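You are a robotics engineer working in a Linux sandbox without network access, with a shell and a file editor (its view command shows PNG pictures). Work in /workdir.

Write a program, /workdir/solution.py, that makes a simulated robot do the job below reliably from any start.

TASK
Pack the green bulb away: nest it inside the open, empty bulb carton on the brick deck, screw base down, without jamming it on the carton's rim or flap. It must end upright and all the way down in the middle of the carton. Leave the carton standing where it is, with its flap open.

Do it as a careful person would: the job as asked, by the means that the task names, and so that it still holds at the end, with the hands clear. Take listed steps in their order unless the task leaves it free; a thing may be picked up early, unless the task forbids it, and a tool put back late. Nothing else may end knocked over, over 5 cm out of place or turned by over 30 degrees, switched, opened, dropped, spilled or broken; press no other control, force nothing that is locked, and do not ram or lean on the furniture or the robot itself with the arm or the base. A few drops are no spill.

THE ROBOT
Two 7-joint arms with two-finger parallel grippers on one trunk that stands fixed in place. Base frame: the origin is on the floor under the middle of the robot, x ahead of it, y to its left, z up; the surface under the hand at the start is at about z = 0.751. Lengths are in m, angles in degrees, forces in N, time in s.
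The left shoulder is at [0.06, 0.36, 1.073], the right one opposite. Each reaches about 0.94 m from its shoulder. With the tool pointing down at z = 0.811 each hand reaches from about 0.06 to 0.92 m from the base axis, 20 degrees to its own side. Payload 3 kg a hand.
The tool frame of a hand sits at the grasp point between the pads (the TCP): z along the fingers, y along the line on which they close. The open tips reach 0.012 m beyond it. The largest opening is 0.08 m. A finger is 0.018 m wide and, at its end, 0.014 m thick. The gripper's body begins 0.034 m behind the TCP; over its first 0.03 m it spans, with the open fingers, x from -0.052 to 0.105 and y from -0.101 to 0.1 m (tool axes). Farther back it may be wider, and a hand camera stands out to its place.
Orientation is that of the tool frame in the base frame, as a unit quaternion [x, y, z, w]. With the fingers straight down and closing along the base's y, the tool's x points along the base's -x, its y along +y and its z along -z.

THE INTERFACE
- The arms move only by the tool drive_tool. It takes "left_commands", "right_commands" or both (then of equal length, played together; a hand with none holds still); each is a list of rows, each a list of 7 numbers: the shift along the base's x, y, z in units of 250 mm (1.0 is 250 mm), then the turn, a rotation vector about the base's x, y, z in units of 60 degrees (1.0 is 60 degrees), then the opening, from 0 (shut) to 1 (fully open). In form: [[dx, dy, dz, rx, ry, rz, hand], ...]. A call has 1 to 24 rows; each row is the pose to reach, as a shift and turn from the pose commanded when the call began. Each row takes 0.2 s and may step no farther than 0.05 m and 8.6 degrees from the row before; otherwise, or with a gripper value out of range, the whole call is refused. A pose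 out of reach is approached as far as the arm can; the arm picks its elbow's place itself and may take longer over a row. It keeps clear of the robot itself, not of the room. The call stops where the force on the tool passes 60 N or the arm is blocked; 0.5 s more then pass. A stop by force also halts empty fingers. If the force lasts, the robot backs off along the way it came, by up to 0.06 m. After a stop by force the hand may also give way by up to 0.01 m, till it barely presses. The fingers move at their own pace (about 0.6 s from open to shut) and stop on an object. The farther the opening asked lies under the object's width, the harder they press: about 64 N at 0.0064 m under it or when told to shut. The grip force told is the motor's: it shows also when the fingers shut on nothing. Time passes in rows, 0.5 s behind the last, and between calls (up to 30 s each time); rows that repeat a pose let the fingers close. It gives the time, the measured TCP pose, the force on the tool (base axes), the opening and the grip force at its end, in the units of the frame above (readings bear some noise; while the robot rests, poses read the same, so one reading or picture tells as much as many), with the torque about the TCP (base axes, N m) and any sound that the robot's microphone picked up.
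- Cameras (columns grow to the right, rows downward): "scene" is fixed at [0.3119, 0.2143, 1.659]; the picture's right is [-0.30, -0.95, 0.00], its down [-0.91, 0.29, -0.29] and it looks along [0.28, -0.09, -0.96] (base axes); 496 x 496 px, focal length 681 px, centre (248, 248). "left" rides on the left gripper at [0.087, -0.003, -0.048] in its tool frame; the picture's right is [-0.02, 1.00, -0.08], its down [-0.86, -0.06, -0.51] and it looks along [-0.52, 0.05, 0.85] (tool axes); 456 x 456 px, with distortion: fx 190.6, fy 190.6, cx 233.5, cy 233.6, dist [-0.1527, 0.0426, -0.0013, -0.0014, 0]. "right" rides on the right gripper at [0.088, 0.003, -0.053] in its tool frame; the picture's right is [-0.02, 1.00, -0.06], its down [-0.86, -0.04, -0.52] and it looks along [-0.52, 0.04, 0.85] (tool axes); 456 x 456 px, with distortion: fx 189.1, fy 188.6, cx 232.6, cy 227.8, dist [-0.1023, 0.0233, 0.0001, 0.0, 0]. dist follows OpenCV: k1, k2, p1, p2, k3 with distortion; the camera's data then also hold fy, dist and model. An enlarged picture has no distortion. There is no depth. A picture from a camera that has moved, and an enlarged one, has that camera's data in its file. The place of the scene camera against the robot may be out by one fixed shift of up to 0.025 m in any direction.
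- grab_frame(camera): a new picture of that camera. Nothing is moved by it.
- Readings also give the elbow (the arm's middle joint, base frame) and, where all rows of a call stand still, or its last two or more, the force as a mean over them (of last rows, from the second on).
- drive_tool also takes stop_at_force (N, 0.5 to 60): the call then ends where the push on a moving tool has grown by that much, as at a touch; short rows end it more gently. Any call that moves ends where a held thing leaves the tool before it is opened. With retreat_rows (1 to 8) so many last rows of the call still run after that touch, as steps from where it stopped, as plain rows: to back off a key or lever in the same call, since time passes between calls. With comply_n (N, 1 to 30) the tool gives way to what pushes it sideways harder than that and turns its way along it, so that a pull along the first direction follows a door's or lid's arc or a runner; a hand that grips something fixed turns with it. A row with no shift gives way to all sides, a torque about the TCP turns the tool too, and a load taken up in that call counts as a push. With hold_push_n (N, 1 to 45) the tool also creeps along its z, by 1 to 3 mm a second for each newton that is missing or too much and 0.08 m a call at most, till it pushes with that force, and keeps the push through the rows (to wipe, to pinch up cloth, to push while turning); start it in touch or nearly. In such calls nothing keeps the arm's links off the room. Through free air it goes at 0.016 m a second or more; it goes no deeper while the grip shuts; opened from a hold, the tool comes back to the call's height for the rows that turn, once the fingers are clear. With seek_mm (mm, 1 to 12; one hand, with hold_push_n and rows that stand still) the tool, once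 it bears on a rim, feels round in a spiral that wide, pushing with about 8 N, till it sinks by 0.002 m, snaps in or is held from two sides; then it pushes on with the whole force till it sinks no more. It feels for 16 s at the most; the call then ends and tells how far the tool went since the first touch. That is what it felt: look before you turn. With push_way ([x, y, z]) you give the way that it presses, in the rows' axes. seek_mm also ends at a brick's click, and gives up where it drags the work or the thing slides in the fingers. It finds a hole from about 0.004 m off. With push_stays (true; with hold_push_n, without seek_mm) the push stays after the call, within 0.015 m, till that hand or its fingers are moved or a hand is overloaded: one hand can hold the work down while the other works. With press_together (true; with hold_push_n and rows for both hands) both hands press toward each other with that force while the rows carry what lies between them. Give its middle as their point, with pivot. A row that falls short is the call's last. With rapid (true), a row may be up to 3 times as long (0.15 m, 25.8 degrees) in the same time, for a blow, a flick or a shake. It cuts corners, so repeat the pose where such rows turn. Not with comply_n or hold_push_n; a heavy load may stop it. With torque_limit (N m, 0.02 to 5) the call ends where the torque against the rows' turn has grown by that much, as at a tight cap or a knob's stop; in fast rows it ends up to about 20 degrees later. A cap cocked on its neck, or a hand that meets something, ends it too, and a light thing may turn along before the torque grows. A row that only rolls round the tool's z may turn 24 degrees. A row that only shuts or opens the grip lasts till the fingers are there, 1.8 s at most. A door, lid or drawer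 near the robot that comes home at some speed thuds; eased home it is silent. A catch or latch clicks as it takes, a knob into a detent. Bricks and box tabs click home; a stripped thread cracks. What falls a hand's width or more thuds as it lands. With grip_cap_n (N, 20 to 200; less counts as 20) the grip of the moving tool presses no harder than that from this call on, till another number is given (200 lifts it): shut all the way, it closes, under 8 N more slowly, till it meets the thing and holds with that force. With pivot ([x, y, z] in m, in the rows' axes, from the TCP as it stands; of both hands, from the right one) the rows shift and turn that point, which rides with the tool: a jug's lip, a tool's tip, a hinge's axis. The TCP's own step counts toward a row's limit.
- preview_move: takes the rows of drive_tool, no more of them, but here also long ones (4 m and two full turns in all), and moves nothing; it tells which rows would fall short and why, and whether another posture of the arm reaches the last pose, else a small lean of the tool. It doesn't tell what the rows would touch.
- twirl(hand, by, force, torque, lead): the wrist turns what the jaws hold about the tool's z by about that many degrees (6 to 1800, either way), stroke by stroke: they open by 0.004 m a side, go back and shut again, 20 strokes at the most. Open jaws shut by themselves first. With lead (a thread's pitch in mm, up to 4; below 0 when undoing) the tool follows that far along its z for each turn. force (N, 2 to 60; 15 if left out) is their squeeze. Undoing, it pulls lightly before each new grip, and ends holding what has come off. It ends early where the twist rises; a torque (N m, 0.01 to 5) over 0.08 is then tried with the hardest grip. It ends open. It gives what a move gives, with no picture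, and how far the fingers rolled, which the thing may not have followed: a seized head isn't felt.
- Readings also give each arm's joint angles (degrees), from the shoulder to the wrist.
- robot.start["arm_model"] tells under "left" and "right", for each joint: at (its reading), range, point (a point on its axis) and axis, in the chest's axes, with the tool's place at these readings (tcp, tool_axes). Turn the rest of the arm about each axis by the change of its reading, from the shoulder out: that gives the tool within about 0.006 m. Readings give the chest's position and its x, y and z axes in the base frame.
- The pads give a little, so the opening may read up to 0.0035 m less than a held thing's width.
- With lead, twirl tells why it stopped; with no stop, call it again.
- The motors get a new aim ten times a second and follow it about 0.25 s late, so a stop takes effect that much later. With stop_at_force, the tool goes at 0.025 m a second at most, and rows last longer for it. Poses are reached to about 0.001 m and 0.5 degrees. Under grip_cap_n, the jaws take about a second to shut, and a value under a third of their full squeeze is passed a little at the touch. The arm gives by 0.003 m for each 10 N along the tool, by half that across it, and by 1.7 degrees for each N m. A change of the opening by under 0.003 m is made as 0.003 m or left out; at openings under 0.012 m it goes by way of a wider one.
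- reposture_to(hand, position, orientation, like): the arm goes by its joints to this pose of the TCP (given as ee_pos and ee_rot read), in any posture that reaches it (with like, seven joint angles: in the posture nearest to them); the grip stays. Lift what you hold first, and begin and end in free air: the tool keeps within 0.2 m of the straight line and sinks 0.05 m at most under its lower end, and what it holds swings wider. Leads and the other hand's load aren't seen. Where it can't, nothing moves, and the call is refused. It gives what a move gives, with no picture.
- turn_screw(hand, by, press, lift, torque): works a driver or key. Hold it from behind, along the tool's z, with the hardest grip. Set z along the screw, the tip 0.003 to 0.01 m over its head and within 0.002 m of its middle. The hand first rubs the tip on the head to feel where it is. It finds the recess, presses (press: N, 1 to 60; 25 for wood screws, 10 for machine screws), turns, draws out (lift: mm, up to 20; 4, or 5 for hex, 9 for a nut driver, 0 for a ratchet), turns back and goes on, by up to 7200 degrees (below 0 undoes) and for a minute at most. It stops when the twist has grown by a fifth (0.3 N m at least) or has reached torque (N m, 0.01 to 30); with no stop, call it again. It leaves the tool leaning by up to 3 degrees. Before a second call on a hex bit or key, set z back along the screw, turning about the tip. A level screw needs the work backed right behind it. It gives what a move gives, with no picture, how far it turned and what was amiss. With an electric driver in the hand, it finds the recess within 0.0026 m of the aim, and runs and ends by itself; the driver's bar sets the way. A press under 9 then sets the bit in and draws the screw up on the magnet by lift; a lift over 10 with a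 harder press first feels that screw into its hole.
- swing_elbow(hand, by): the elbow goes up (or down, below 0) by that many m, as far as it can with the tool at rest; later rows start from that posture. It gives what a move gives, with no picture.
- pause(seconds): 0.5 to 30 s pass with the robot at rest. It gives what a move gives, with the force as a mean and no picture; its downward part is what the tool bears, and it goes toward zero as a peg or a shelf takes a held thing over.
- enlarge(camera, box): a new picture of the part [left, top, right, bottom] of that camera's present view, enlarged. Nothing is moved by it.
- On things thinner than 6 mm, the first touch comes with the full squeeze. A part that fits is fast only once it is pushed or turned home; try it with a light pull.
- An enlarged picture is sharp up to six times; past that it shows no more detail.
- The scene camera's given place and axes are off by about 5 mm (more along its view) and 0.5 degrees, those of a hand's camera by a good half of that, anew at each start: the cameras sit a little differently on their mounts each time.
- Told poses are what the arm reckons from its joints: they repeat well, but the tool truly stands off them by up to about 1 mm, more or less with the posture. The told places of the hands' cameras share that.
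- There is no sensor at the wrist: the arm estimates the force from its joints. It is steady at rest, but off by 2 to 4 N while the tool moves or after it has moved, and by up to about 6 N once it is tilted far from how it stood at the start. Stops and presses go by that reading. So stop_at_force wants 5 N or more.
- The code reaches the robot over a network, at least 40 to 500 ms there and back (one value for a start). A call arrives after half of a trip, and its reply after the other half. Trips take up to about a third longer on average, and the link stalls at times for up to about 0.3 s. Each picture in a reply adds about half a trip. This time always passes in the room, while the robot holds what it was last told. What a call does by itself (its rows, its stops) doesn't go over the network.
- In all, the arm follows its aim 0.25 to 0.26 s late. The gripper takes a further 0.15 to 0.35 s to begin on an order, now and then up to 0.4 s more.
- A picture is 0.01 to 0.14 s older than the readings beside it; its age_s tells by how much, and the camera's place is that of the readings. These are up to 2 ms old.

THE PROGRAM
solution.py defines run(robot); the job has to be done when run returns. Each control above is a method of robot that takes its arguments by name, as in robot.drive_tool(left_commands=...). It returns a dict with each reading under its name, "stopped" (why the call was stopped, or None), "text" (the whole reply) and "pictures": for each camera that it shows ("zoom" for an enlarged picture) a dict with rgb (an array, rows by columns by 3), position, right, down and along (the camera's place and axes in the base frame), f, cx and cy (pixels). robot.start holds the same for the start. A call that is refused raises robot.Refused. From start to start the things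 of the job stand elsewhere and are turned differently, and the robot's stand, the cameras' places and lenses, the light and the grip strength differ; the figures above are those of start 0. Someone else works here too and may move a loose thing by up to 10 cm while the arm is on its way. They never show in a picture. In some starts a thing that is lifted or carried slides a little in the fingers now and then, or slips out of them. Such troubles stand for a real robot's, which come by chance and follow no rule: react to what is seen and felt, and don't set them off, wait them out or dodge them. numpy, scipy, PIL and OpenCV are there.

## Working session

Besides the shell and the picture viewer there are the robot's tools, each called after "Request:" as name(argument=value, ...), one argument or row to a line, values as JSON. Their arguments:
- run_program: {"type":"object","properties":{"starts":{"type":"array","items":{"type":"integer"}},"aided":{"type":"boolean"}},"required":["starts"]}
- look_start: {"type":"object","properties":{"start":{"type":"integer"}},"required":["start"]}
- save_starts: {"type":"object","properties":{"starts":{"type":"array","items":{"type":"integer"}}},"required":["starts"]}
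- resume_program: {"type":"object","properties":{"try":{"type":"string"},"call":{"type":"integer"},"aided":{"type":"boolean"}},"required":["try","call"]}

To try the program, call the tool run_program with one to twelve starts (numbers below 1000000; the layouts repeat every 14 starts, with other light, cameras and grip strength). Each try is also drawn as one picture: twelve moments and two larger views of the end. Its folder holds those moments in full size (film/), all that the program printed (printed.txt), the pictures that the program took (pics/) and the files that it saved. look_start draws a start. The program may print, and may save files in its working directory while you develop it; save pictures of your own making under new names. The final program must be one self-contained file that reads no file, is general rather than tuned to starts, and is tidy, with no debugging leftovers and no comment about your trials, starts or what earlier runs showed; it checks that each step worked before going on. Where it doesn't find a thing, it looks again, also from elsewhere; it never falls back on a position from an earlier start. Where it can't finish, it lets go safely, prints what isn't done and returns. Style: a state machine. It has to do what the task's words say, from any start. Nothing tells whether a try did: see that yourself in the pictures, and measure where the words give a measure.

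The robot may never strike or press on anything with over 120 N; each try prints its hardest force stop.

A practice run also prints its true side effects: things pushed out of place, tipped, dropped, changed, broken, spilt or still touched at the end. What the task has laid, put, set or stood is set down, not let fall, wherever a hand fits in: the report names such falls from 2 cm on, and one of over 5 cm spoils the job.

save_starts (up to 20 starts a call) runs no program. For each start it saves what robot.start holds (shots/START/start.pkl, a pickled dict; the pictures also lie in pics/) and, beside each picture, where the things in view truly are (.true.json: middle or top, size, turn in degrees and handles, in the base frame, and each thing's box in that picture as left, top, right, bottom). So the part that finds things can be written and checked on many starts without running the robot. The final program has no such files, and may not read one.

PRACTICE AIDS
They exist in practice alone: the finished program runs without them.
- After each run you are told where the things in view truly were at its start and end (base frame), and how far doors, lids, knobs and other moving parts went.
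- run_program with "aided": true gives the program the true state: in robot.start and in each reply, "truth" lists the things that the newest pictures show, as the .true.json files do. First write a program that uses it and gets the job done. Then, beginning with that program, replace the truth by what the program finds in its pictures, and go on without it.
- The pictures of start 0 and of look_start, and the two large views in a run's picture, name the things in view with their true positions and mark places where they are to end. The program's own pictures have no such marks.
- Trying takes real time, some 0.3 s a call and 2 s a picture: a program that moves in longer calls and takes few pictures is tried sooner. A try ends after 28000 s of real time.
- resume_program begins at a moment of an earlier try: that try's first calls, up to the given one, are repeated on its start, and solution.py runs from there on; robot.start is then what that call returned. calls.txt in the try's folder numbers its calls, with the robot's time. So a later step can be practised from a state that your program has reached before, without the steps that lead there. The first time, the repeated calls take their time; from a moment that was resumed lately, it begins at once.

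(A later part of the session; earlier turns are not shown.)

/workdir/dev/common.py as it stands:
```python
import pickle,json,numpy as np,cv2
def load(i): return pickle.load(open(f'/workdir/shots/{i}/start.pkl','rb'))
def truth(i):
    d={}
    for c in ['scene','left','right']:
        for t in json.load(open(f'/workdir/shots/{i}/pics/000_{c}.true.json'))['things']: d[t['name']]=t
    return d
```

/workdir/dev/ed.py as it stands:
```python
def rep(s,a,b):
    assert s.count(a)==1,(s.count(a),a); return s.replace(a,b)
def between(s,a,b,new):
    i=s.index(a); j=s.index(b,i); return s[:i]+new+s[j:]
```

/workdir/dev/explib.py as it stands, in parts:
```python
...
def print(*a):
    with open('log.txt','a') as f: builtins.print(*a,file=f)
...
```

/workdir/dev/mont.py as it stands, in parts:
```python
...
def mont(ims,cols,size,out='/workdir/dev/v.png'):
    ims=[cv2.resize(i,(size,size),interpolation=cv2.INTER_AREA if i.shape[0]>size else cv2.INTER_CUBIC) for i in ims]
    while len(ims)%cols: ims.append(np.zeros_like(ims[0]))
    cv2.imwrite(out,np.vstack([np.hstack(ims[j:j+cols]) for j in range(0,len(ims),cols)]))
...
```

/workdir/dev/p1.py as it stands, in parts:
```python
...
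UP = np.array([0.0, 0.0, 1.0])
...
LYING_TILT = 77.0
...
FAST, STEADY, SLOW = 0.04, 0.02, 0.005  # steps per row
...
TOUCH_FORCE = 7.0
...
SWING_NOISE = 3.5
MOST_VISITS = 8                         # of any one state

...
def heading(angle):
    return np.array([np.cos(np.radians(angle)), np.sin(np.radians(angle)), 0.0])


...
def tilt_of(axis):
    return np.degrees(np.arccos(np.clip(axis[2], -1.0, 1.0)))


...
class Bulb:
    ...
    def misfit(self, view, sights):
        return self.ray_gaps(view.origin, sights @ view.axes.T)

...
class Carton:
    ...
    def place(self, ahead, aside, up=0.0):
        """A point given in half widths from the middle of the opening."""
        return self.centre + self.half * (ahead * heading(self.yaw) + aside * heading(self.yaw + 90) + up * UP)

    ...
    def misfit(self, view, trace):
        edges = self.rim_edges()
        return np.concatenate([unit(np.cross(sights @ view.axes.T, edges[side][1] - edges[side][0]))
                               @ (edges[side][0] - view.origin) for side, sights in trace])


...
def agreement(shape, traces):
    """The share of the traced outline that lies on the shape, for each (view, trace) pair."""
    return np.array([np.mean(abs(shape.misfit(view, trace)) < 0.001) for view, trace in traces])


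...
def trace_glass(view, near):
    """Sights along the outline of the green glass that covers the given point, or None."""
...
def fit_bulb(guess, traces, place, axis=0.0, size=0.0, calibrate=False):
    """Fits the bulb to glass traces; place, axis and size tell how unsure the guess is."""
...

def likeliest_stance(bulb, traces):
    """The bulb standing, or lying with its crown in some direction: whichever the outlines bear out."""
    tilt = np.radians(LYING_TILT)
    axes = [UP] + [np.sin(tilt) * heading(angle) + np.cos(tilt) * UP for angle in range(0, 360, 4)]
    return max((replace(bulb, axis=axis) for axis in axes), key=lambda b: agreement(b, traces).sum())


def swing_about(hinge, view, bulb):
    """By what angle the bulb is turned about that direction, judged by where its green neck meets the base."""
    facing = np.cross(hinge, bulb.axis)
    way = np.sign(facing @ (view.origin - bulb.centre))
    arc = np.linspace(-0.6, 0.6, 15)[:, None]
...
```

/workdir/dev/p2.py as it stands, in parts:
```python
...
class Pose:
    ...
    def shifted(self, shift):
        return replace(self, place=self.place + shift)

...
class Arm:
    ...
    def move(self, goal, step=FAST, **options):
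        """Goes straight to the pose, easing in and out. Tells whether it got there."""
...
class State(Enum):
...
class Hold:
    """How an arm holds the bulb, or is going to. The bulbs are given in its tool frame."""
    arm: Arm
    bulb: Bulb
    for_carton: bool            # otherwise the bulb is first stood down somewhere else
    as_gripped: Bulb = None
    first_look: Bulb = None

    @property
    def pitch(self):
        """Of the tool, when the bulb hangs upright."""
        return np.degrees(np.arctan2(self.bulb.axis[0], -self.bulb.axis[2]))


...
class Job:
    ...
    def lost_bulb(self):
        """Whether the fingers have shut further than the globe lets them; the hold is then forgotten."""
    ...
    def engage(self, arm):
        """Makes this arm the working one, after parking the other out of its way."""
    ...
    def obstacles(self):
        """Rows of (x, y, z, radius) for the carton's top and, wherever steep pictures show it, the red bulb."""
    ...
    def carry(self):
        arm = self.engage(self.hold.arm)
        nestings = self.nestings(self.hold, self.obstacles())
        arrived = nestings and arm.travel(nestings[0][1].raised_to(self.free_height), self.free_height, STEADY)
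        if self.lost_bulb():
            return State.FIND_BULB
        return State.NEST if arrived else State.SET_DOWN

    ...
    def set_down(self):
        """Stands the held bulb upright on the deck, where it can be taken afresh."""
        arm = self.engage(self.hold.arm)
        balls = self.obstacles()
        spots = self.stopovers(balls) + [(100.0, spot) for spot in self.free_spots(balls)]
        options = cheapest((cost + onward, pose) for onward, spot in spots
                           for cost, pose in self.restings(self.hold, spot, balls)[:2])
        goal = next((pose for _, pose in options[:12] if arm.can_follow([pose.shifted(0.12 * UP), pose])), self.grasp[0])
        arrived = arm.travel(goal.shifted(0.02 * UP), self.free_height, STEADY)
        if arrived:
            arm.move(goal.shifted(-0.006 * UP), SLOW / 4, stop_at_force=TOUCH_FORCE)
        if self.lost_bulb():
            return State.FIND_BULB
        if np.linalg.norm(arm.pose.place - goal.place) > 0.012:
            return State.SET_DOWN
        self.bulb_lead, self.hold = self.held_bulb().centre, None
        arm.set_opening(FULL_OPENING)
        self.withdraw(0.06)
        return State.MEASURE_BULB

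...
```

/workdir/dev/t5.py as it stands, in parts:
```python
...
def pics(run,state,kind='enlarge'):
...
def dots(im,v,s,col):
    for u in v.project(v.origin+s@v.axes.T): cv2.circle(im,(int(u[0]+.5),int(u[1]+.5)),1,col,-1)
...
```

```bash
cd /workdir/dev; sed -n 338,392p p2.py; cat devtail.py; cat hooks.py; cat t5.py; cat mont.py; cat build.sh
```

```text
        """Rows of (x, y, z, radius) for the carton's top and, wherever steep pictures show it, the red bulb."""
        balls = [[*point, 0.0] for point in self.carton.top_points()]
        for view in self.views:
            for _, rough in spot_globes(view, RED):
                place = view.at_level(rough, self.globe_level)
                if (tilt_of(unit(view.origin - rough)) < 60.0 and np.linalg.norm(place - rough) < 0.1
                        and flat_distance(place, self.bulb.centre) > 1.6 * self.bulb.radius):
                    balls.append([*place, self.bulb.radius])
        return np.array(balls)

    def cost(self, arm, pose, balls):
        """How awkward a pose is for the arm and how close it comes to things."""
        strain = arm.strain(pose)
        gap = clearance(pose, balls, self.deck) if np.isfinite(strain) else 0.0
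        return strain + 3.0 * np.exp(-gap / 0.006) if gap > -0.004 else np.inf

    def grasps(self, arm, bulb, for_carton, balls):
        """(cost, pose, hold) for the ways to take the bulb by its globe."""
        if bulb.lying:
            crown = bearing(bulb.axis)
            ways = [(crown, pitch) for pitch in (35, 42)] + [(crown + 180, pitch) for pitch in (-22, -12, 0)]
        else:
            ways = product(range(0, 360, 15), (0, -10, 10, -20, 20))
        depth = [0.0, 0.0, SHALLOW_GRIP if for_carton else DEEP_GRIP]
        options = []
        for yaw, pitch in ways:
            pose = arm.posed(bulb.centre, yaw, pitch).bringing(depth, bulb.centre)
            hold = Hold(arm, bulb_in_tool(bulb, pose), for_carton)
            options.append((self.cost(arm, pose, balls) + abs(hold.pitch) / 12, pose, hold))
        return cheapest(options)

    def nestings(self, hold, balls):
        """(cost, pose) for letting go over the carton: fingers beside the flap, camera opposite it."""
        if abs(hold.pitch) > 30.0:
            return []
        beyond_rim = balls[flat_distance(balls[:, :3], self.carton.centre) > 1.9 * self.carton.half]
        pitch = np.radians(abs(hold.pitch))
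        height = self.carton.centre[2] + TIP_GAP + TIP_LENGTH * np.cos(pitch) + TIP_HALF_WIDTH * np.sin(pitch)
        options = []
        for skew in (0, -15, 15, -30, 30):
            pose = hold.arm.posed(self.carton.centre, self.carton.yaw + skew, hold.pitch)
            pose = pose.bringing(hold.bulb.centre, self.carton.centre)
            pose = pose.shifted((height - pose.place[2]) * UP)
            options.append((self.cost(hold.arm, pose, beyond_rim) + (skew / 35) ** 2, pose))
        return cheapest(options)

    def restings(self, hold, spot, balls):
        """(cost, pose) for standing the held bulb with its globe at that spot."""
        poses = [hold.arm.posed(spot, yaw, hold.pitch).bringing(hold.bulb.centre, spot) for yaw in range(0, 360, 15)]
        return cheapest((self.cost(hold.arm, pose, balls), pose) for pose in poses)

    def direct_ways(self, arms, bulb, balls):
        """(cost, grasp pose, hold, final pose) for taking a standing bulb straight into the carton."""
        options = []
        for arm in arms:


# ================= development wrapper =================
import pickle as _pk, time as _time, traceback as _tb
np.set_printoptions(suppress=True, precision=4, linewidth=200)
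_T = {}; _N = [0]; _NOW = [0.0]; _JOB = []
def _log(*a):
    with open('log.txt', 'a') as f: print('%6.1f' % _NOW[0], *a, file=f)
class _Spy:
    def __init__(s, r): s._r = r; s.start = r.start; s.Refused = r.Refused; s._note(r.start)
    def _note(s, o):
        _NOW[0] = o.get('t', _NOW[0]); t = o.get('truth')
        if t:
            if isinstance(t, dict): t = t.get('things', t)
            for k in t: _T[k['name']] = k
    def __getattr__(s, n):
        f = getattr(s._r, n)
        def g(**kw):
            o = f(**kw); s._note(o); _N[0] += 1
            if n == 'drive_tool':
                h = [k for k in kw if k.endswith('commands')][0].split('_')[0]; G = _T.get('green bulb'); B = _T.get('light bulb box')
                extra = [l for l in o['text'].split('\n') if not l.startswith(('left', 'right', 'chest', 't:', 'truth'))]
                tr = '' if not G else 'G %s rel %s tilt %s B %s' % (G['centre'], Rotation.from_quat(o[h + '_ee_rot']).inv().apply((np.array(G['centre']) - o[h + '_ee_pos']) * 1000).round(1), G['tilt'], B and B['centre'][:2])
                _log('   #%d' % _N[0], h, len(kw[h + '_commands']), o[h + '_ee_pos'], Pose.from_turn([0, 0, 0], Rotation.from_quat(o[h + '_ee_rot']), 0).angles.round(0), o[h + '_contact_force'], o[h + '_gripper_width'], tr, ('EXTRA %s' % extra) if extra else '')
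            elif n == 'preview_move':
                _log('   #%d preview' % _N[0], o['text'][:400].replace('\n', ' | '))
            else:
                j = _JOB[0]
                _pk.dump((list(o['pictures'].values())[0], dict(_T), {a.name: (a.pose.place, a.pose.angles, a.mount) for a in j.arms}), open('p%03d.pkl' % _N[0], 'wb'))
                _log('   #%d' % _N[0], n, kw)
            return o
        return g
def _wrap_state(name):
    f = getattr(Job, name)
    def g(s):
        _log('STATE', name); t = _time.process_time(); r = f(s)
        _log('  ->', r and r.name, 'cpu %.1f' % (_time.process_time() - t), {'measure_bulb': lambda: (s.bulb, s.arm.mount), 'measure_carton': lambda: (s.carton, s.arm.mount), 'find_bulb': lambda: s.bulb_lead, 'find_carton': lambda: s.carton_lead, 'plan': lambda: s.grasp and (s.arm.name, s.grasp[0], s.grasp[1].for_carton, 'gap', clearance(s.grasp[0], s.obstacles(), s.deck), s.obstacles()[98:].round(3).tolist())}.get(name, lambda: '')())
        _SEQ.append(name)
        return r
    setattr(Job, name, g)
_SEQ = []
for _s in State:
    if _s is not State.DONE: _wrap_state(_s.name.lower())
_fs = fit_shape
def fit_shape(build, count, traces, calibrate):
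    r = _fs(build, count, traces, calibrate); g = build(np.zeros(13))
    _log('      fit', type(r[0]).__name__, 'd', ((r[0].centre - g.centre) * 1000).round(1), 'q', agreement(r[0], traces).round(2), ('tilt %.1f' % tilt_of(r[0].axis)) if hasattr(g, 'axis') else [len(t) for _, t in traces])
    return r
_sw = swing_about
def swing_about(*a):
    r = _sw(*a); _log('      swing', r); return r
_sc = spot_cartons
def spot_cartons(*a):
    r = _sc(*a); _log('      cartons', [(round(float(s), 2), c.centre[:2].round(3).tolist(), float(c.yaw)) for s, c in r[:3]]); return r
def run(robot):
    j = Job(_Spy(robot)); _JOB.append(j)
    try:
        if '_hook' in globals(): _hook(j)
        j.run()
    except Exception:
        _log(_tb.format_exc()); print(_tb.format_exc()[-600:])
    print(' '.join(''.join(w[0] for w in n.split('_')).upper() for n in _SEQ), _NOW[0])


_LAY = [(0.585,0.119),(0.743,-0.281),(0.628,0.079),(0.719,-0.047),(0.58,-0.178),(0.571,-0.112),(0.557,0.126),(0.563,-0.247),(0.685,-0.034),(0.662,0.017),(0.612,-0.02),(0.678,0.1),(0.773,-0.175),(0.666,-0.336)]
def _once(j, name, f, after=False):
    g = getattr(j, name); done = []
    def h():
        if done: return g()
        done.append(1); _log('HOOK', name)
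        if after:
            r = g(); f(); return r
        f(); return g()
    setattr(j, name, h)
def _hook(j):
    lay = int(np.argmin(np.linalg.norm(np.array(_LAY) - _T['green bulb']['centre'][:2], axis=1)))
    kind, *arg = _SCEN[lay]; print('scenario', kind, arg)
    if kind == 'bulb':
        def f():
            d = np.array([*arg, 0.0]); j.bulb = replace(j.bulb, centre=j.bulb.centre + d); j.bulb_lead = j.bulb.centre
        _once(j, 'plan', f)
    if kind == 'carton':
        def f():
            j.carton = j.carton_lead = replace(j.carton, centre=j.carton.centre + [*arg, 0.0])
        _once(j, 'carry', f)
    if kind == 'drop':
        def f():
            a = j.arm; p = a.pose; g = j.nestings(j.hold, j.obstacles())[0][1]; h = p.place[2] - 0.015 + arg[1]
            q = p.towards(g, arg[0]); q = q.shifted((h - q.place[2]) * UP)
            a.travel(q, h); a.set_opening(a.width + 0.006); a.move(a.pose.shifted(0.04 * UP)); a.set_opening(0.0)
        _once(j, 'carry', f)
    if kind == 'topple':
        def f():
            a = j.arm; p = a.pose; c = j.held_bulb().centre
            q = Pose.from_turn(c, Rotation.from_rotvec(np.radians(18) * heading(arg[0] + 90)) * p.turn, p.yaw).bringing(j.hold.bulb.centre, c)
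            a.move(q); a.move(q.shifted(-0.014 * UP), SLOW); a.set_opening(a.width + 0.008); a.move(a.pose.shifted(0.08 * UP)); a.set_opening(0.0)
        _once(j, 'carry', f)
    if kind == 'swing':
        def f():
            a = j.arm; g = j.grasp[0]; a.move(g, SLOW); a.set_opening(a.width + 0.008)
            a.move(replace(g, pitch=g.pitch + arg[0]).bringing([arg[1], 0, SHALLOW_GRIP + arg[2]], j.bulb.centre), SLOW); a.set_opening(0.0); a.move(a.pose.shifted(0.015 * UP), SLOW)
        _once(j, 'carry', f)
    if kind == 'relay':
        dw = j.direct_ways; home = []
        def direct(arms, bulb, balls):
            home.append(j.bulb.centre)
            return [] if flat_distance(bulb.centre, home[0]) < arg[0] else dw(arms, bulb, balls)
        j.direct_ways = direct
    if kind == 'giveup':
        j.nest = lambda: j.fail('test')
from sol import *
from t4 import geo
from mont import mont
import pickle,re,sys,glob
def pics(run,state,kind='enlarge'):
    cur=None; out=[]
    for l in open(f'/workdir/runs/{run}/log.txt'):
        m=re.search(r'STATE (\w+)',l)
        if m: cur=m.group(1)
        m=re.search(r"#(\d+) %s \{'camera': '(\w+)'"%kind,l)
        if m and cur==state:
            p,T,A=pickle.load(open(f'/workdir/runs/{run}/p{int(m.group(1)):03d}.pkl','rb')); a=A.get(m.group(2))
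            out.append((View(p,a[2] if a else None),T,Pose(a[0],*a[1]) if a else None))
    return out
def measured(run):
    t=open(f'/workdir/runs/{run}/log.txt').read(); array=np.array
    b=eval(re.findall(r'\((Bulb\(.*\)), array',t)[0]); c=eval(re.findall(r'\((Carton\(.*\)), array',t)[0]); return b,c
def dots(im,v,s,col):
    for u in v.project(v.origin+s@v.axes.T): cv2.circle(im,(int(u[0]+.5),int(u[1]+.5)),1,col,-1)
if __name__=='__main__':
    ims=[]
    for i in (0,1,3,7,8,11):
        run=f'006_start{i}'; b,c=measured(run)
        for v,T,pose in pics(run,'verify')[:1]:
            g,ct=geo(T); im=np.uint8(v.rgb[:,:,::-1]).copy(); s=trace_glass(v,g.centre); dots(im,v,s,(0,255,255))
            for _,r in trace_rim(v,c,0.006): dots(im,v,r,(0,0,255))
            u=v.project(g.centre); cv2.circle(im,(int(u[0]+.5),int(u[1]+.5)),int(v.focal[0]*g.radius/np.linalg.norm(g.centre-v.origin)),(255,0,255),1)
            ims.append(im)
    mont(ims,3,456)
import sys,pickle,cv2,numpy as np
def mont(ims,cols,size,out='/workdir/dev/v.png'):
    ims=[cv2.resize(i,(size,size),interpolation=cv2.INTER_AREA if i.shape[0]>size else cv2.INTER_CUBIC) for i in ims]
    while len(ims)%cols: ims.append(np.zeros_like(ims[0]))
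    cv2.imwrite(out,np.vstack([np.hstack(ims[j:j+cols]) for j in range(0,len(ims),cols)]))
def pk(i,n,run='003'): return pickle.load(open(f'/workdir/runs/{run}_start{i}/{n}.pkl','rb'))
#!/bin/sh
# build.sh dev [hook] | final
cd /workdir/dev
cat p1.py p2.py > sol.py
if [ "$1" = final ]; then cp sol.py ../solution.py; else cat sol.py devtail.py $2 > ../solution.py; fi
python3 -m py_compile ../solution.py; rm -rf ../__pycache__
```

```bash
cd /workdir/dev; cat t4.py | head -30; cat > t9.py <<'E'
from t5 import *
P=pics('008_start12','measure_bulb')[4:8]
ims=[]; traces=[]
for v,T,pose in P:
    c=np.array([0.7747,-0.3589,0.788]); im=np.uint8(v.rgb[:,:,::-1]).copy(); s=trace_glass(v,c); dots(im,v,s,(0,255,255)); ims.append(im); traces.append((v,s))
mont(ims,2,520)
print(T['green bulb'])
b=Bulb(c,UP,0.0316,0.94)
b,m=fit_bulb(b,traces,0.03,0,0.1,True)
print(b,agreement(b,traces))
tilt=np.radians(77)
for a in range(0,360,12):
    bb=replace(b,axis=np.sin(tilt)*heading(a)+np.cos(tilt)*UP); print(a,agreement(bb,traces).round(2), np.mean([np.mean(np.log1p((bb.misfit(v,s)/0.002)**2)) for v,s in traces]).round(3))
print(np.mean([np.mean(np.log1p((b.misfit(v,s)/0.002)**2)) for v,s in traces]))
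E
python3 t9.py
```

```text
from sol import *
from common import *
import time
np.set_printoptions(suppress=True,precision=3)
def geo(T):
    g=T['green bulb']; b=T['light bulb box']; l=T['bulb box lid']
    G=np.array(g['centre']); G[2]+=g['size'][2]*23/106; B=np.array(b['centre']); B[2]=(b['foot_top_z'][1]+B[2]+b['size'][2]/2)/2
    v=np.array(l['pivot'])-B; fl=np.degrees(np.arctan2(v[1],v[0])); fl=b['yaw']+90*round((fl-b['yaw'])/90)
    return Bulb(G,UP,g['size'][0]/2,g['size'][2]/106/(g['size'][0]/60)),Carton(B,fl,b['size'][0]/2-0.001)
if __name__=='__main__':
  for i in range(14):
    class Rb: start=load(i)
    j=Job(Rb); j.bulb,j.carton=geo(truth(i)); j.deck=j.bulb.centre[2]-j.bulb.foot; j.views=[View(p) for p in Rb.start['pictures'].values()]
    t=time.time(); balls=j.obstacles(); w=j.direct_ways(j.arms,j.bulb,balls); t=time.time()-t
    if not w: print(i,'none'); continue
    c,p,h,e=w[0]
    t2=time.time(); so=j.stopovers(balls); t2=time.time()-t2
    print(i,len(w),'%.2f'%c,h.arm.name,p.angles,'%.0f'%h.pitch,e.angles,'flap %.0f'%j.carton.yaw,'gap %.3f'%clearance(p,balls,j.deck),'st %.3f %.3f'%(h.arm.stretch(p),h.arm.stretch(e)),'red',len(balls)-98,'%.2fs'%t,len(so),'%.1fs'%t2)
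{'name': 'green bulb', 'centre': [0.792, -0.345, 0.782], 'size': [0.063, 0.063, 0.105], 'yaw': 123.0, 'tilt': 77, 'foot_top_z': [0.732, 0.832]}
Bulb(centre=array([ 0.775, -0.359,  0.788]), axis=array([0., 0., 1.]), radius=np.float64(0.03163436313521072), stretch=np.float64(0.9387449081902135)) [0.744 0.744 0.767 0.633]
0 [0.38 0.46 0.48 0.36] 1.469
12 [0.43 0.48 0.5  0.38] 1.466
24 [0.46 0.48 0.49 0.39] 1.459
36 [0.46 0.48 0.49 0.39] 1.452
48 [0.46 0.48 0.49 0.39] 1.444
60 [0.46 0.48 0.49 0.4 ] 1.436
72 [0.44 0.46 0.48 0.39] 1.422
84 [0.37 0.42 0.44 0.38] 1.41
96 [0.3  0.28 0.32 0.34] 1.408
108 [0.27 0.28 0.31 0.3 ] 1.409
120 [0.29 0.3  0.32 0.29] 1.399
132 [0.34 0.33 0.39 0.34] 1.367
144 [0.36 0.36 0.4  0.36] 1.311
156 [0.38 0.39 0.4  0.37] 1.245
168 [0.42 0.42 0.4  0.37] 1.182
180 [0.47 0.43 0.43 0.38] 1.085
192 [0.46 0.42 0.44 0.39] 0.919
204 [0.48 0.42 0.56 0.39] 0.669
216 [0.6  0.54 0.67 0.51] 0.361
228 [0.43 0.46 0.52 0.39] 0.688
240 [0.41 0.4  0.51 0.42] 0.914
252 [0.39 0.39 0.52 0.41] 1.055
264 [0.36 0.36 0.48 0.38] 1.174
276 [0.31 0.33 0.43 0.38] 1.264
288 [0.32 0.33 0.42 0.39] 1.333
300 [0.29 0.3  0.37 0.37] 1.386
312 [0.21 0.32 0.34 0.34] 1.423
324 [0.23 0.26 0.36 0.3 ] 1.446
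336 [0.26 0.28 0.4  0.32] 1.459
348 [0.31 0.37 0.46 0.34] 1.466
0.7940552488702628
```

View /workdir/dev/v.png

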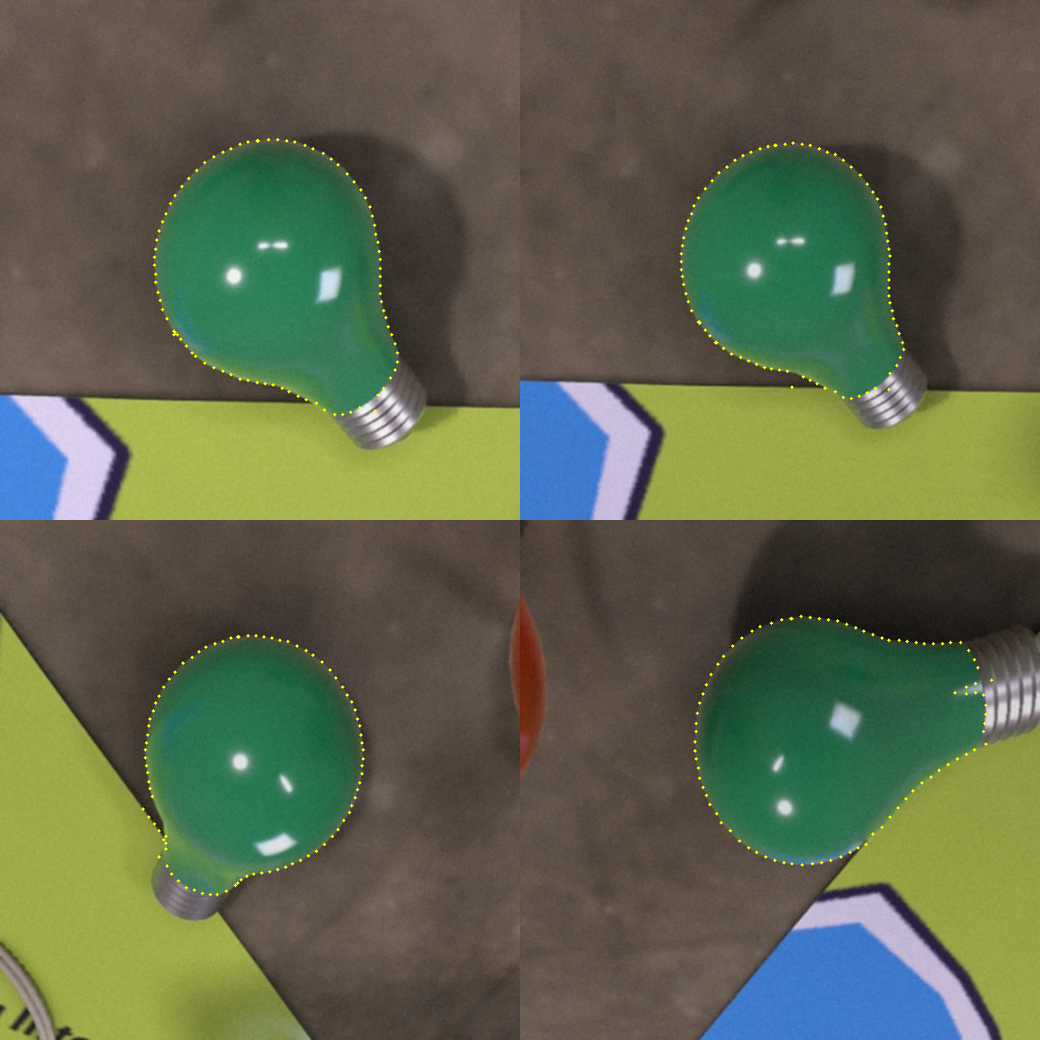

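```bash
cd /workdir; sed -n '/STATE grip/,$p' runs/008_start7/log.txt | cut -c1-260 | head -40; echo ------; sed -n '/STATE grip/,$p' runs/008_start6/log.txt | cut -c1-260; echo -----; sed -n '/HOOK/,/STATE measure_bulb/p' runs/008_start4/log.txt | cut -c1-220
```

```text
  49.3 STATE grip
  52.0    #32 right 4 [0.5632, -0.2483, 0.7147] [15.  0. -0.] [-0.3, -0.3, 1.3] 0.0529 G [0.563, -0.248, 0.693] rel [-0.   0.4 21.7] tilt 0 B [0.787, 0.139] 
  52.0    #33 enlarge {'camera': 'right', 'box': [118, 212, 361, 456]}
  52.0       fit Bulb d [0.5 0.9 2.4] q [0.74] tilt 0.0
  52.0       swing 3.0
  54.0    #34 right 6 [0.5635, -0.2479, 0.7298] [15.  0. -0.] [-0.9, -0.1, -1.1] 0.0529 G [0.564, -0.247, 0.708] rel [-0.9  0.8 21.8] tilt 0 B [0.787, 0.139] 
  54.0   -> SET_DOWN cpu 0.0 
  54.0 STATE set_down
  54.0    #35 preview every row is in reach
  57.0    #36 right 10 [0.5631, -0.2488, 0.8783] [15.  0. -0.] [-1.2, -0.9, -1.0] 0.0529 G [0.563, -0.248, 0.856] rel [-0.2  0.8 22.3] tilt 0 B [0.787, 0.139] 
  60.6    #37 right 14 [0.6743, -0.0529, 0.8778] [90.  1.  0.] [-1.1, -1.3, -0.5] 0.0529 G [0.674, -0.053, 0.856] rel [-0.1  0.2 21.8] tilt 0 B [0.787, 0.139] 
  63.2    #38 right 10 [0.6748, -0.0541, 0.7348] [90.  0. -0.] [-0.7, -1.1, 1.0] 0.0529 G [0.675, -0.054, 0.713] rel [-0.2 -0.1 21.8] tilt 0 B [0.787, 0.139] 
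  68.3    #39 right 22 [0.6765, -0.0532, 0.7147] [90.  0. -0.] [-1.4, 0.1, 0.5] 0.0529 G [0.676, -0.053, 0.693] rel [-0.3  0.6 21.7] tilt 0 B [0.787, 0.139] EXTRA ["stopped in row 22 (right hand): the force on the tool changed by as much as was asked; the comm
  70.1    #40 right 4 [0.6757, -0.0534, 0.7149] [90.  0. -0.] [0.0, -0.3, 0.1] 0.0799 G [0.675, -0.053, 0.693] rel [-0.5  0.8 21.9] tilt 0 B [0.787, 0.139] 
  72.0    #41 right 6 [0.6751, -0.0536, 0.7751] [90.  0. -0.] [-0.5, -0.6, -1.2] 0.0799 G [0.675, -0.053, 0.693] rel [-1.1  0.3 82.1] tilt 0 B [0.787, 0.139] 
  72.0   -> MEASURE_BULB cpu 0.2 
  72.0 STATE measure_bulb
  73.4    #42 right 4 [0.6749, -0.0537, 0.8272] [90.  0. -0.] [-1.1, -0.5, 0.1] 0.0799 G [0.675, -0.053, 0.693] rel [ -1.5   0.3 134.2] tilt 0 B [0.787, 0.139] 
  76.5    #43 right 12 [0.6853, -0.0488, 0.9718] [26. -0.  0.] [-1.3, -1.3, -2.0] 0.0799 G [0.675, -0.053, 0.693] rel [ 11.9  -0.2 278.8] tilt 0 B [0.787, 0.139] 
  76.5    #44 grab_frame {'camera': 'right'}
  78.2    #45 right 4 [0.6974, -0.042, 0.9153] [26. -0.  0.] [0.1, -0.6, 1.5] 0.0799 G [0.675, -0.053, 0.693] rel [ 25.6  -0.6 222.2] tilt 0 B [0.787, 0.139] 
  78.2    #46 enlarge {'camera': 'right', 'box': [189, 142, 270, 223]}
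  78.2       fit Bulb d [-9.2 -5.7 41.4] q [1.] tilt 0.0
  79.8    #47 right 4 [0.715, -0.0365, 0.8814] [27.  3. -0.] [-1.1, 0.9, 1.6] 0.0799 G [0.675, -0.053, 0.693] rel [ 31.8   3.6 190.6] tilt 0 B [0.787, 0.139] 
  79.8    #48 enlarge {'camera': 'right', 'box': [178, 130, 284, 236]}
  79.8       fit Bulb d [-1.4 -0.5  2.3] q [1.] tilt 0.0
  83.1    #49 right 12 [0.6754, -0.0783, 0.8714] [ 86. -20.  -0.] [1.7, 0.1, -0.1] 0.0799 G [0.675, -0.053, 0.693] rel [ 37.7   2.3 176.2] tilt 0 B [0.787, 0.139] 
  83.1    #50 enlarge {'camera': 'right', 'box': [172, 124, 287, 238]}
  83.1       fit Bulb d [-1.3  7.   1.7] q [0.9] tilt 0.0
  87.9    #51 right 20 [0.6549, -0.0321, 0.8716] [-33. -20.   0.] [-1.9, -1.4, 0.2] 0.0799 G [0.675, -0.053, 0.693] rel [ 35.   -6.9 177.4] tilt 0 B [0.787, 0.139] 
  87.9    #52 enlarge {'camera': 'right', 'box': [172, 124, 286, 239]}
  87.9       fit Bulb d [  5.9 -12.5  -0.2] q [0.9] tilt 0.0
  87.9       fit Bulb d [-6.4  4.8 12.5] q [1.   1.   0.97 0.91] tilt 0.0
  87.9       fit Bulb d [0. 0. 0.] q [1.   1.   0.97 0.91] tilt 0.0
  87.9   -> MEASURE_CARTON cpu 0.3 (Bulb(centre=array([ 0.6755, -0.0539,  0.7129]), axis=array([0., 0., 1.]), radius=np.float64(0.028592889124753752), stretch=np.float64(0.9217301766004049)), array([0.0003, 0.0021, 0.0026, 0.0005, 0.0011, 0.0005]))
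  87.9 STATE measure_carton
  92.4    #53 right 17 [0.419, -0.5499, 0.9587] [ 0. -0.  0.] [1.5, 2.3, 0.5] 0.0799 G [0.675, -0.053, 0.693] rel [-257.4  494.8  268.2] tilt 0 B [0.787, 0.139] 
  96.3    #54 left 16 [0.8057, 0.1827, 0.9144] [52.  4. -4.] [0.4, 0.5, -0.8] 0.0799 G [0.675, -0.053, 0.693] rel [252.1 -26.4 239.6] tilt 0 B [0.787, 0.139] 
  96.3    #55 grab_frame {'camera': 'left'}
  96.3       cartons [(0.36, [0.787, 0.142], 140.0), (0.13, [0.787, 0.142], 320.0), (0.13, [0.787, 0.142], 50.0)]
------
  51.4 STATE grip
  54.3    #33 left 4 [0.557, 0.1263, 0.8436] [-165.    0.    0.] [0.4, 0.9, -0.1] 0.0591 G [0.557, 0.126, 0.811] rel [-0.1  0.3 32.6] tilt 0 B [0.632, -0.136] 
  54.3    #34 enlarge {'camera': 'left', 'box': [111, 179, 315, 383]}
  54.3       fit Bulb d [ 0.6  0.5 -0.4] q [0.77] tilt 0.0
  54.3       swing 3.0
  56.3    #35 left 6 [0.557, 0.1264, 0.8591] [-165.    0.    0.] [0.4, 0.2, -1.3] 0.0589 G [0.557, 0.126, 0.826] rel [-0.2  0.4 33.1] tilt 0 B [0.632, -0.136] 
  56.3   -> CARRY cpu 0.0 
  56.3 HOOK carry
  58.0    #36 left 6 [0.557, 0.1261, 0.8436] [-165.    0.    0.] [-0.8, -0.3, 0.6] 0.0589 G [0.557, 0.126, 0.811] rel [-0.1  0.1 32.6] tilt 0 B [0.632, -0.136] 
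  59.6    #37 left 4 [0.5569, 0.1262, 0.8427] [-165.    0.    0.] [-0.7, -0.6, -1.1] 0.067 G [0.557, 0.126, 0.811] rel [-0.   0.2 31.7] tilt 0 B [0.632, -0.136] 
  61.0    #38 left 4 [0.5502, 0.1239, 0.8458] [-165.   10.   -0.] [-0.2, -0.9, -0.6] 0.067 G [0.557, 0.126, 0.811] rel [ 0.9 -0.2 35.5] tilt 0 B [0.632, -0.136] 
  63.0    #39 left 4 [0.5502, 0.1237, 0.8458] [-165.   10.   -0.] [-0.3, -0.9, -0.5] 0.0586 G [0.557, 0.125, 0.811] rel [ 0.8  0.6 35.5] tilt 0 B [0.632, -0.136] 
  64.8    #40 left 6 [0.5509, 0.1243, 0.8606] [-165.   10.   -0.] [-0.6, -0.3, -1.6] 0.0586 G [0.558, 0.126, 0.825] rel [ 1.   0.3 36.3] tilt 0 B [0.632, -0.136] 
  64.8 STATE carry
  67.5    #41 left 10 [0.55, 0.1242, 1.0157] [-165.   10.   -0.] [-0.1, 0.2, -1.6] 0.0586 G [0.557, 0.126, 0.981] rel [ 1.1  0.1 35.4] tilt 0 B [0.632, -0.136] 
  71.2    #42 left 16 [0.6318, -0.1364, 1.0154] [-172.    0.    0.] [-0.5, 0.0, -1.0] 0.0586 G [0.633, -0.136, 0.98] rel [ 1.2 -0.2 35.4] tilt 10 B [0.632, -0.136] 
  71.2   -> NEST cpu 0.0 
  71.2 STATE nest
  71.2    #43 enlarge {'camera': 'left', 'box': [97, 141, 330, 374]}
  71.2       fit Carton d [-1.1  0.1  0. ] q [1.] [3]
  71.2       fit Bulb d [ 5.   1.  -3.6] q [0.78] tilt 0.1
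  71.2       swing -8.0
  74.5    #44 left 12 [0.626, -0.1371, 0.9699] [-172.   11.   -0.] [-0.7, 0.9, -0.5] 0.0583 G [0.634, -0.136, 0.935] rel [ 1.2  0.1 35.8] tilt 1 B [0.632, -0.136] 
  74.5    #45 enlarge {'camera': 'left', 'box': [110, 164, 318, 372]}
  74.5       fit Carton d [-0.1  0.1  0. ] q [1.] [3]
  74.5       fit Bulb d [ 2.2  0.6 -2.8] q [0.83] tilt 0.1
  74.5       swing 3.0
  77.6    #46 left 12 [0.6241, -0.1368, 0.9225] [-172.   11.   -0.] [-0.8, 0.1, -1.3] 0.0583 G [0.632, -0.135, 0.888] rel [ 1.3 -0.6 35.4] tilt 1 B [0.632, -0.136] 
  77.6    #47 enlarge {'camera': 'left', 'box': [113, 169, 315, 372]}
  77.6       fit Carton d [0.1 0.1 0. ] q [1.] [3]
  77.6       fit Bulb d [ 1.3  0.6 -3.1] q [0.84] tilt 0.1
  77.6       swing 2.0
  80.4    #48 left 10 [0.6236, -0.1371, 0.8859] [-172.   12.    0.] [0.3, -0.9, -1.6] 0.0583 G [0.633, -0.136, 0.851] rel [ 2.   0.1 36.1] tilt 2 B [0.632, -0.136] 
  80.4   -> RELEASE cpu 0.2 
  80.4 STATE release
  82.0    #49 left 4 [0.6237, -0.1372, 0.886] [-172.   12.    0.] [0.1, -0.8, -1.4] 0.0653 G [0.637, -0.135, 0.813] rel [-2.1 -0.5 74.2] tilt 0 B [0.634, -0.136] 
  83.7    #50 left 6 [0.6237, -0.1366, 0.9461] [-172.   12.    0.] [-0.9, -0.1, -2.5] 0.0653 G [0.637, -0.135, 0.813] rel [-14.8   0.2 133. ] tilt 0 B [0.634, -0.136] 
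  85.5    #51 left 4 [0.6236, -0.1366, 0.946] [-172.   12.    0.] [-1.0, 0.1, -2.2] 0.0799 G [0.637, -0.135, 0.813] rel [-14.6   0.2 132.9] tilt 0 B [0.634, -0.136] 
  85.5   -> VERIFY cpu 0.0 
  85.5 STATE verify
  86.7    #52 left 3 [0.6235, -0.1365, 0.9563] [-172.   12.    0.] [-0.8, -0.1, -1.6] 0.0799 G [0.637, -0.135, 0.813] rel [-16.7   0.3 143. ] tilt 0 B [0.634, -0.136] 
  88.3    #53 left 5 [0.5676, -0.1451, 1.031] [-172.   10.    0.] [-0.1, 0.3, -1.1] 0.0799 G [0.637, -0.135, 0.813] rel [ 31.2  -0.6 226.9] tilt 0 B [0.634, -0.136] 
  88.3    #54 enlarge {'camera': 'left', 'box': [168, 103, 266, 201]}
  88.3       fit Carton d [ 3.1 -0.   0. ] q [1.] [4]
  88.3       fit Bulb d [ 5.7 -0.3  1. ] q [0.89] tilt 0.0
  88.3   -> DONE cpu 0.1 
-----
  48.6 HOOK carry
  50.4    #34 left 6 [0.58, -0.1779, 0.9519] [-15.   0.   0.] [-0.5, -0.9, -1.8] 0.0536 G [0.579, -0.178, 0.921] rel [ 0.9 -0.5 30.9] tilt 0 B [0.741, 0.151] 
  52.4    #35 left 7 [0.6612, -0.0142, 0.9524] [-15.   0.   0.] [-0.7, -1.3, -0.8] 0.0536 G [0.661, -0.015, 0.921] rel [-0.  -0.9 31.4] tilt 0 B [0.741, 0.151] 
  54.0    #36 left 4 [0.6615, -0.0137, 0.9524] [-16.   0.   0.] [-0.4, -0.9, -0.9] 0.0596 G [0.661, -0.015, 0.77] rel [  0.   -2.1 182.4] tilt 0 B [0.741, 0.151] EXTRA ['heard: thud']
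  55.4    #37 left 4 [0.6612, -0.0138, 0.992] [-16.   0.   0.] [-1.5, 0.4, -2.0] 0.0596 G [0.661, -0.015, 0.77] rel [ -0.2  -2.1 222. ] tilt 0 B [0.741, 0.151] 
  58.4    #38 left 4 [0.6612, -0.0138, 0.992] [-16.   0.   0.] [-1.8, 0.4, -2.1] 0.0 G [0.661, -0.015, 0.77] rel [ -0.2  -2.1 222. ] tilt 0 B [0.741, 0.151] 
  58.4 STATE carry
  61.4    #39 left 12 [0.7415, 0.1512, 0.9668] [-16.   0.   0.] [-0.4, 0.5, -0.1] 0.0 G [0.661, -0.015, 0.77] rel [  31.2 -182.4  196.4] tilt 0 B [0.741, 0.151] 
  63.5    #40 left 4 [0.7415, 0.1514, 0.9667] [-16.   0.   0.] [-0.2, 0.6, -0.3] 0.0795 G [0.661, -0.015, 0.77] rel [  31.1 -182.6  196.3] tilt 0 B [0.741, 0.151] 
  63.5   -> FIND_BULB cpu 0.0 
  63.5 STATE find_bulb
  63.5    #41 grab_frame {'camera': 'left'}
  63.5    #42 grab_frame {'camera': 'right'}
  63.5    #43 grab_frame {'camera': 'scene'}
  63.5   -> MEASURE_BULB cpu 0.0 [ 0.6625 -0.0381  0.7626]
  63.5 STATE measure_bulb
```

```bash
cd /workdir/dev; cat ed.py; python3 - <<'E'
from ed import *
s=open('p1.py').read()
s=between(s,'def likeliest_stance','def swing_about','''def likeliest_stance(bulb, traces):
    """The bulb standing, or lying with its crown in some direction: whichever the outlines bear out."""
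    def misfit(guess):
        return sum(np.log1p((guess.misfit(view, trace) / 0.003) ** 2).mean() for view, trace in traces)

    tilt = np.radians(LYING_TILT)
    axes = [UP] + [np.sin(tilt) * heading(angle) + np.cos(tilt) * UP for angle in range(0, 360, 4)]
    return min((replace(bulb, axis=axis) for axis in axes), key=misfit)


''')
open('p1.py','w').write(s)
E
grep -n "def swing_about" -B3 -A2 p1.py; ./build.sh final; cat > t10.py <<'E'
from t5 import *
import glob,os
def mis(b,traces): return sum(np.log1p((b.misfit(v,t)/0.003)**2).mean() for v,t in traces)
runs=sorted(os.path.basename(p) for p in glob.glob('/workdir/runs/00[678]_*'))
for run in runs:
    P=pics(run,'measure_bulb'); t=open(f'/workdir/runs/{run}/log.txt').read(); array=np.array
    B=[eval(x) for x in re.findall(r'\((Bulb\(.*\)), array',t)]
    for k,b in enumerate(B):
        traces=[(v,trace_glass(v,b.centre)) for v,T,p in P[4*k:4*k+4]]
        if len(traces)<4: continue
        b,m=fit_bulb(b,traces,0.03,0,0.1,True); tilt=np.radians(77)
        l=min(mis(replace(b,axis=np.sin(tilt)*heading(a)+np.cos(tilt)*UP),traces) for a in range(0,360,4))
        b2=likeliest_stance(b,traces); b2,m=fit_bulb(b2,traces,0.03,0.1*b2.lying,0.1,True)
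        print(run,k,'stand %.2f lie %.2f'%(mis(b,traces),l),'tilt %.0f'%tilt_of(b2.axis),agreement(b2,traces).round(2),likeliest_stance(b2,traces).lying, b2 if b2.lying else '', m if b2.lying else '')
E
python3 t10.py
```

```text
def rep(s,a,b):
    assert s.count(a)==1,(s.count(a),a); return s.replace(a,b)
def between(s,a,b,new):
    i=s.index(a); j=s.index(b,i); return s[:i]+new+s[j:]
361-    return min((replace(bulb, axis=axis) for axis in axes), key=misfit)
362-
363-
364:def swing_about(hinge, view, bulb):
365-    """By what angle the bulb is turned about that direction, judged by where its green neck meets the base."""
366-    facing = np.cross(hinge, bulb.axis)
007_start30 0 stand 0.03 lie 1.55 tilt 0 [1.   1.   0.94 1.  ] False  
007_start32 0 stand 0.15 lie 1.59 tilt 0 [1.   1.   0.91 0.88] False  
007_start33 0 stand 0.10 lie 1.81 tilt 0 [0.88 0.99 0.98 0.98] False  
007_start34 0 stand 0.07 lie 1.56 tilt 0 [1.   1.   0.93 0.96] False  
007_start35 0 stand 0.09 lie 1.54 tilt 0 [1.   1.   0.93 0.92] False  
007_start37 0 stand 0.19 lie 1.41 tilt 0 [1.   1.   0.89 0.9 ] False  
007_start38 0 stand 0.27 lie 1.57 tilt 0 [1.   1.   0.88 0.83] False  
007_start40 0 stand 0.07 lie 1.63 tilt 0 [0.97 0.99 1.   1.  ] False  
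007_start41 0 stand 0.13 lie 1.49 tilt 0 [1.   1.   0.9  0.89] False  
007_start43 0 stand 0.06 lie 1.67 tilt 0 [1.   1.   0.91 1.  ] False  
008_start0 0 stand 0.01 lie 1.68 tilt 0 [1. 1. 1. 1.] False  
008_start0 1 stand 0.02 lie 1.65 tilt 0 [1.   1.   1.   0.99] False  
008_start12 0 stand 0.08 lie 1.65 tilt 0 [0.97 0.98 0.97 0.98] False  
008_start12 1 stand 2.50 lie 0.85 tilt 75 [0.9  0.9  0.92 0.8 ] True Bulb(centre=array([ 0.773, -0.36 ,  0.788]), axis=array([-0.774, -0.577,  0.259]), radius=np.float64(0.03185223482197541), stretch=np.float64(0.9320755308699586)) [-0.002  0.001  0.002  0.004  0.004  0.   ]
008_start2 0 stand 0.03 lie 1.57 tilt 0 [1.   1.   0.94 0.99] False  
008_start4 0 stand 0.17 lie 1.53 tilt 0 [0.99 1.   0.9  0.9 ] False  
008_start4 1 stand 0.14 lie 1.55 tilt 0 [1.   1.   0.89 0.94] False  
008_start6 0 stand 0.05 lie 1.55 tilt 0 [1.   1.   0.97 0.98] False  
008_start7 0 stand 0.04 lie 1.60 tilt 0 [1.   1.   0.98 0.93] False  
008_start7 1 stand 0.06 lie 1.61 tilt 0 [1.   1.   0.98 0.91] False  
```

```bash
cd /workdir/dev; python3 - <<'E'
from ed import *
s=open('p2.py').read()
s=rep(s,'''    first_look: Bulb = None
''','''    first_look: Bulb = None
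    tries: int = 0              # to get it into the carton
''')
s=rep(s,'''        arm = self.engage(self.hold.arm)
        nestings = self.nestings(self.hold, self.obstacles())
''','''        self.hold.tries += 1
        if self.hold.tries > TRIES_PER_HOLD:
            return State.SET_DOWN
        arm = self.engage(self.hold.arm)
        nestings = self.nestings(self.hold, self.obstacles())
''')
s=rep(s,'''            arm.move(goal.shifted(-0.006 * UP), SLOW / 4, stop_at_force=TOUCH_FORCE)
        if self.lost_bulb():
            return State.FIND_BULB
        if np.linalg.norm(arm.pose.place - goal.place) > 0.012:
''','''            arm.move(goal.shifted(-0.03 * UP), SLOW / 4, stop_at_force=TOUCH_FORCE)
        if self.lost_bulb():
            return State.FIND_BULB
        if not arrived or arm.pose.place[2] > goal.place[2] + 0.012:
''')
open('p2.py','w').write(s)
s=open('p1.py').read()
s=rep(s,'''MOST_VISITS = 8 ''','''TRIES_PER_HOLD = 3                      # then the bulb is stood down and taken afresh
MOST_VISITS = 8 ''')
open('p1.py','w').write(s)
E
cp hooks.py h.py; echo "_SCEN={12:('topple',100),0:('topple',0),3:('topple',200),5:('topple',300),8:('topple',150),10:('topple',60)}" >> h.py; ./build.sh dev h.py
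```

```text
(no output)
```

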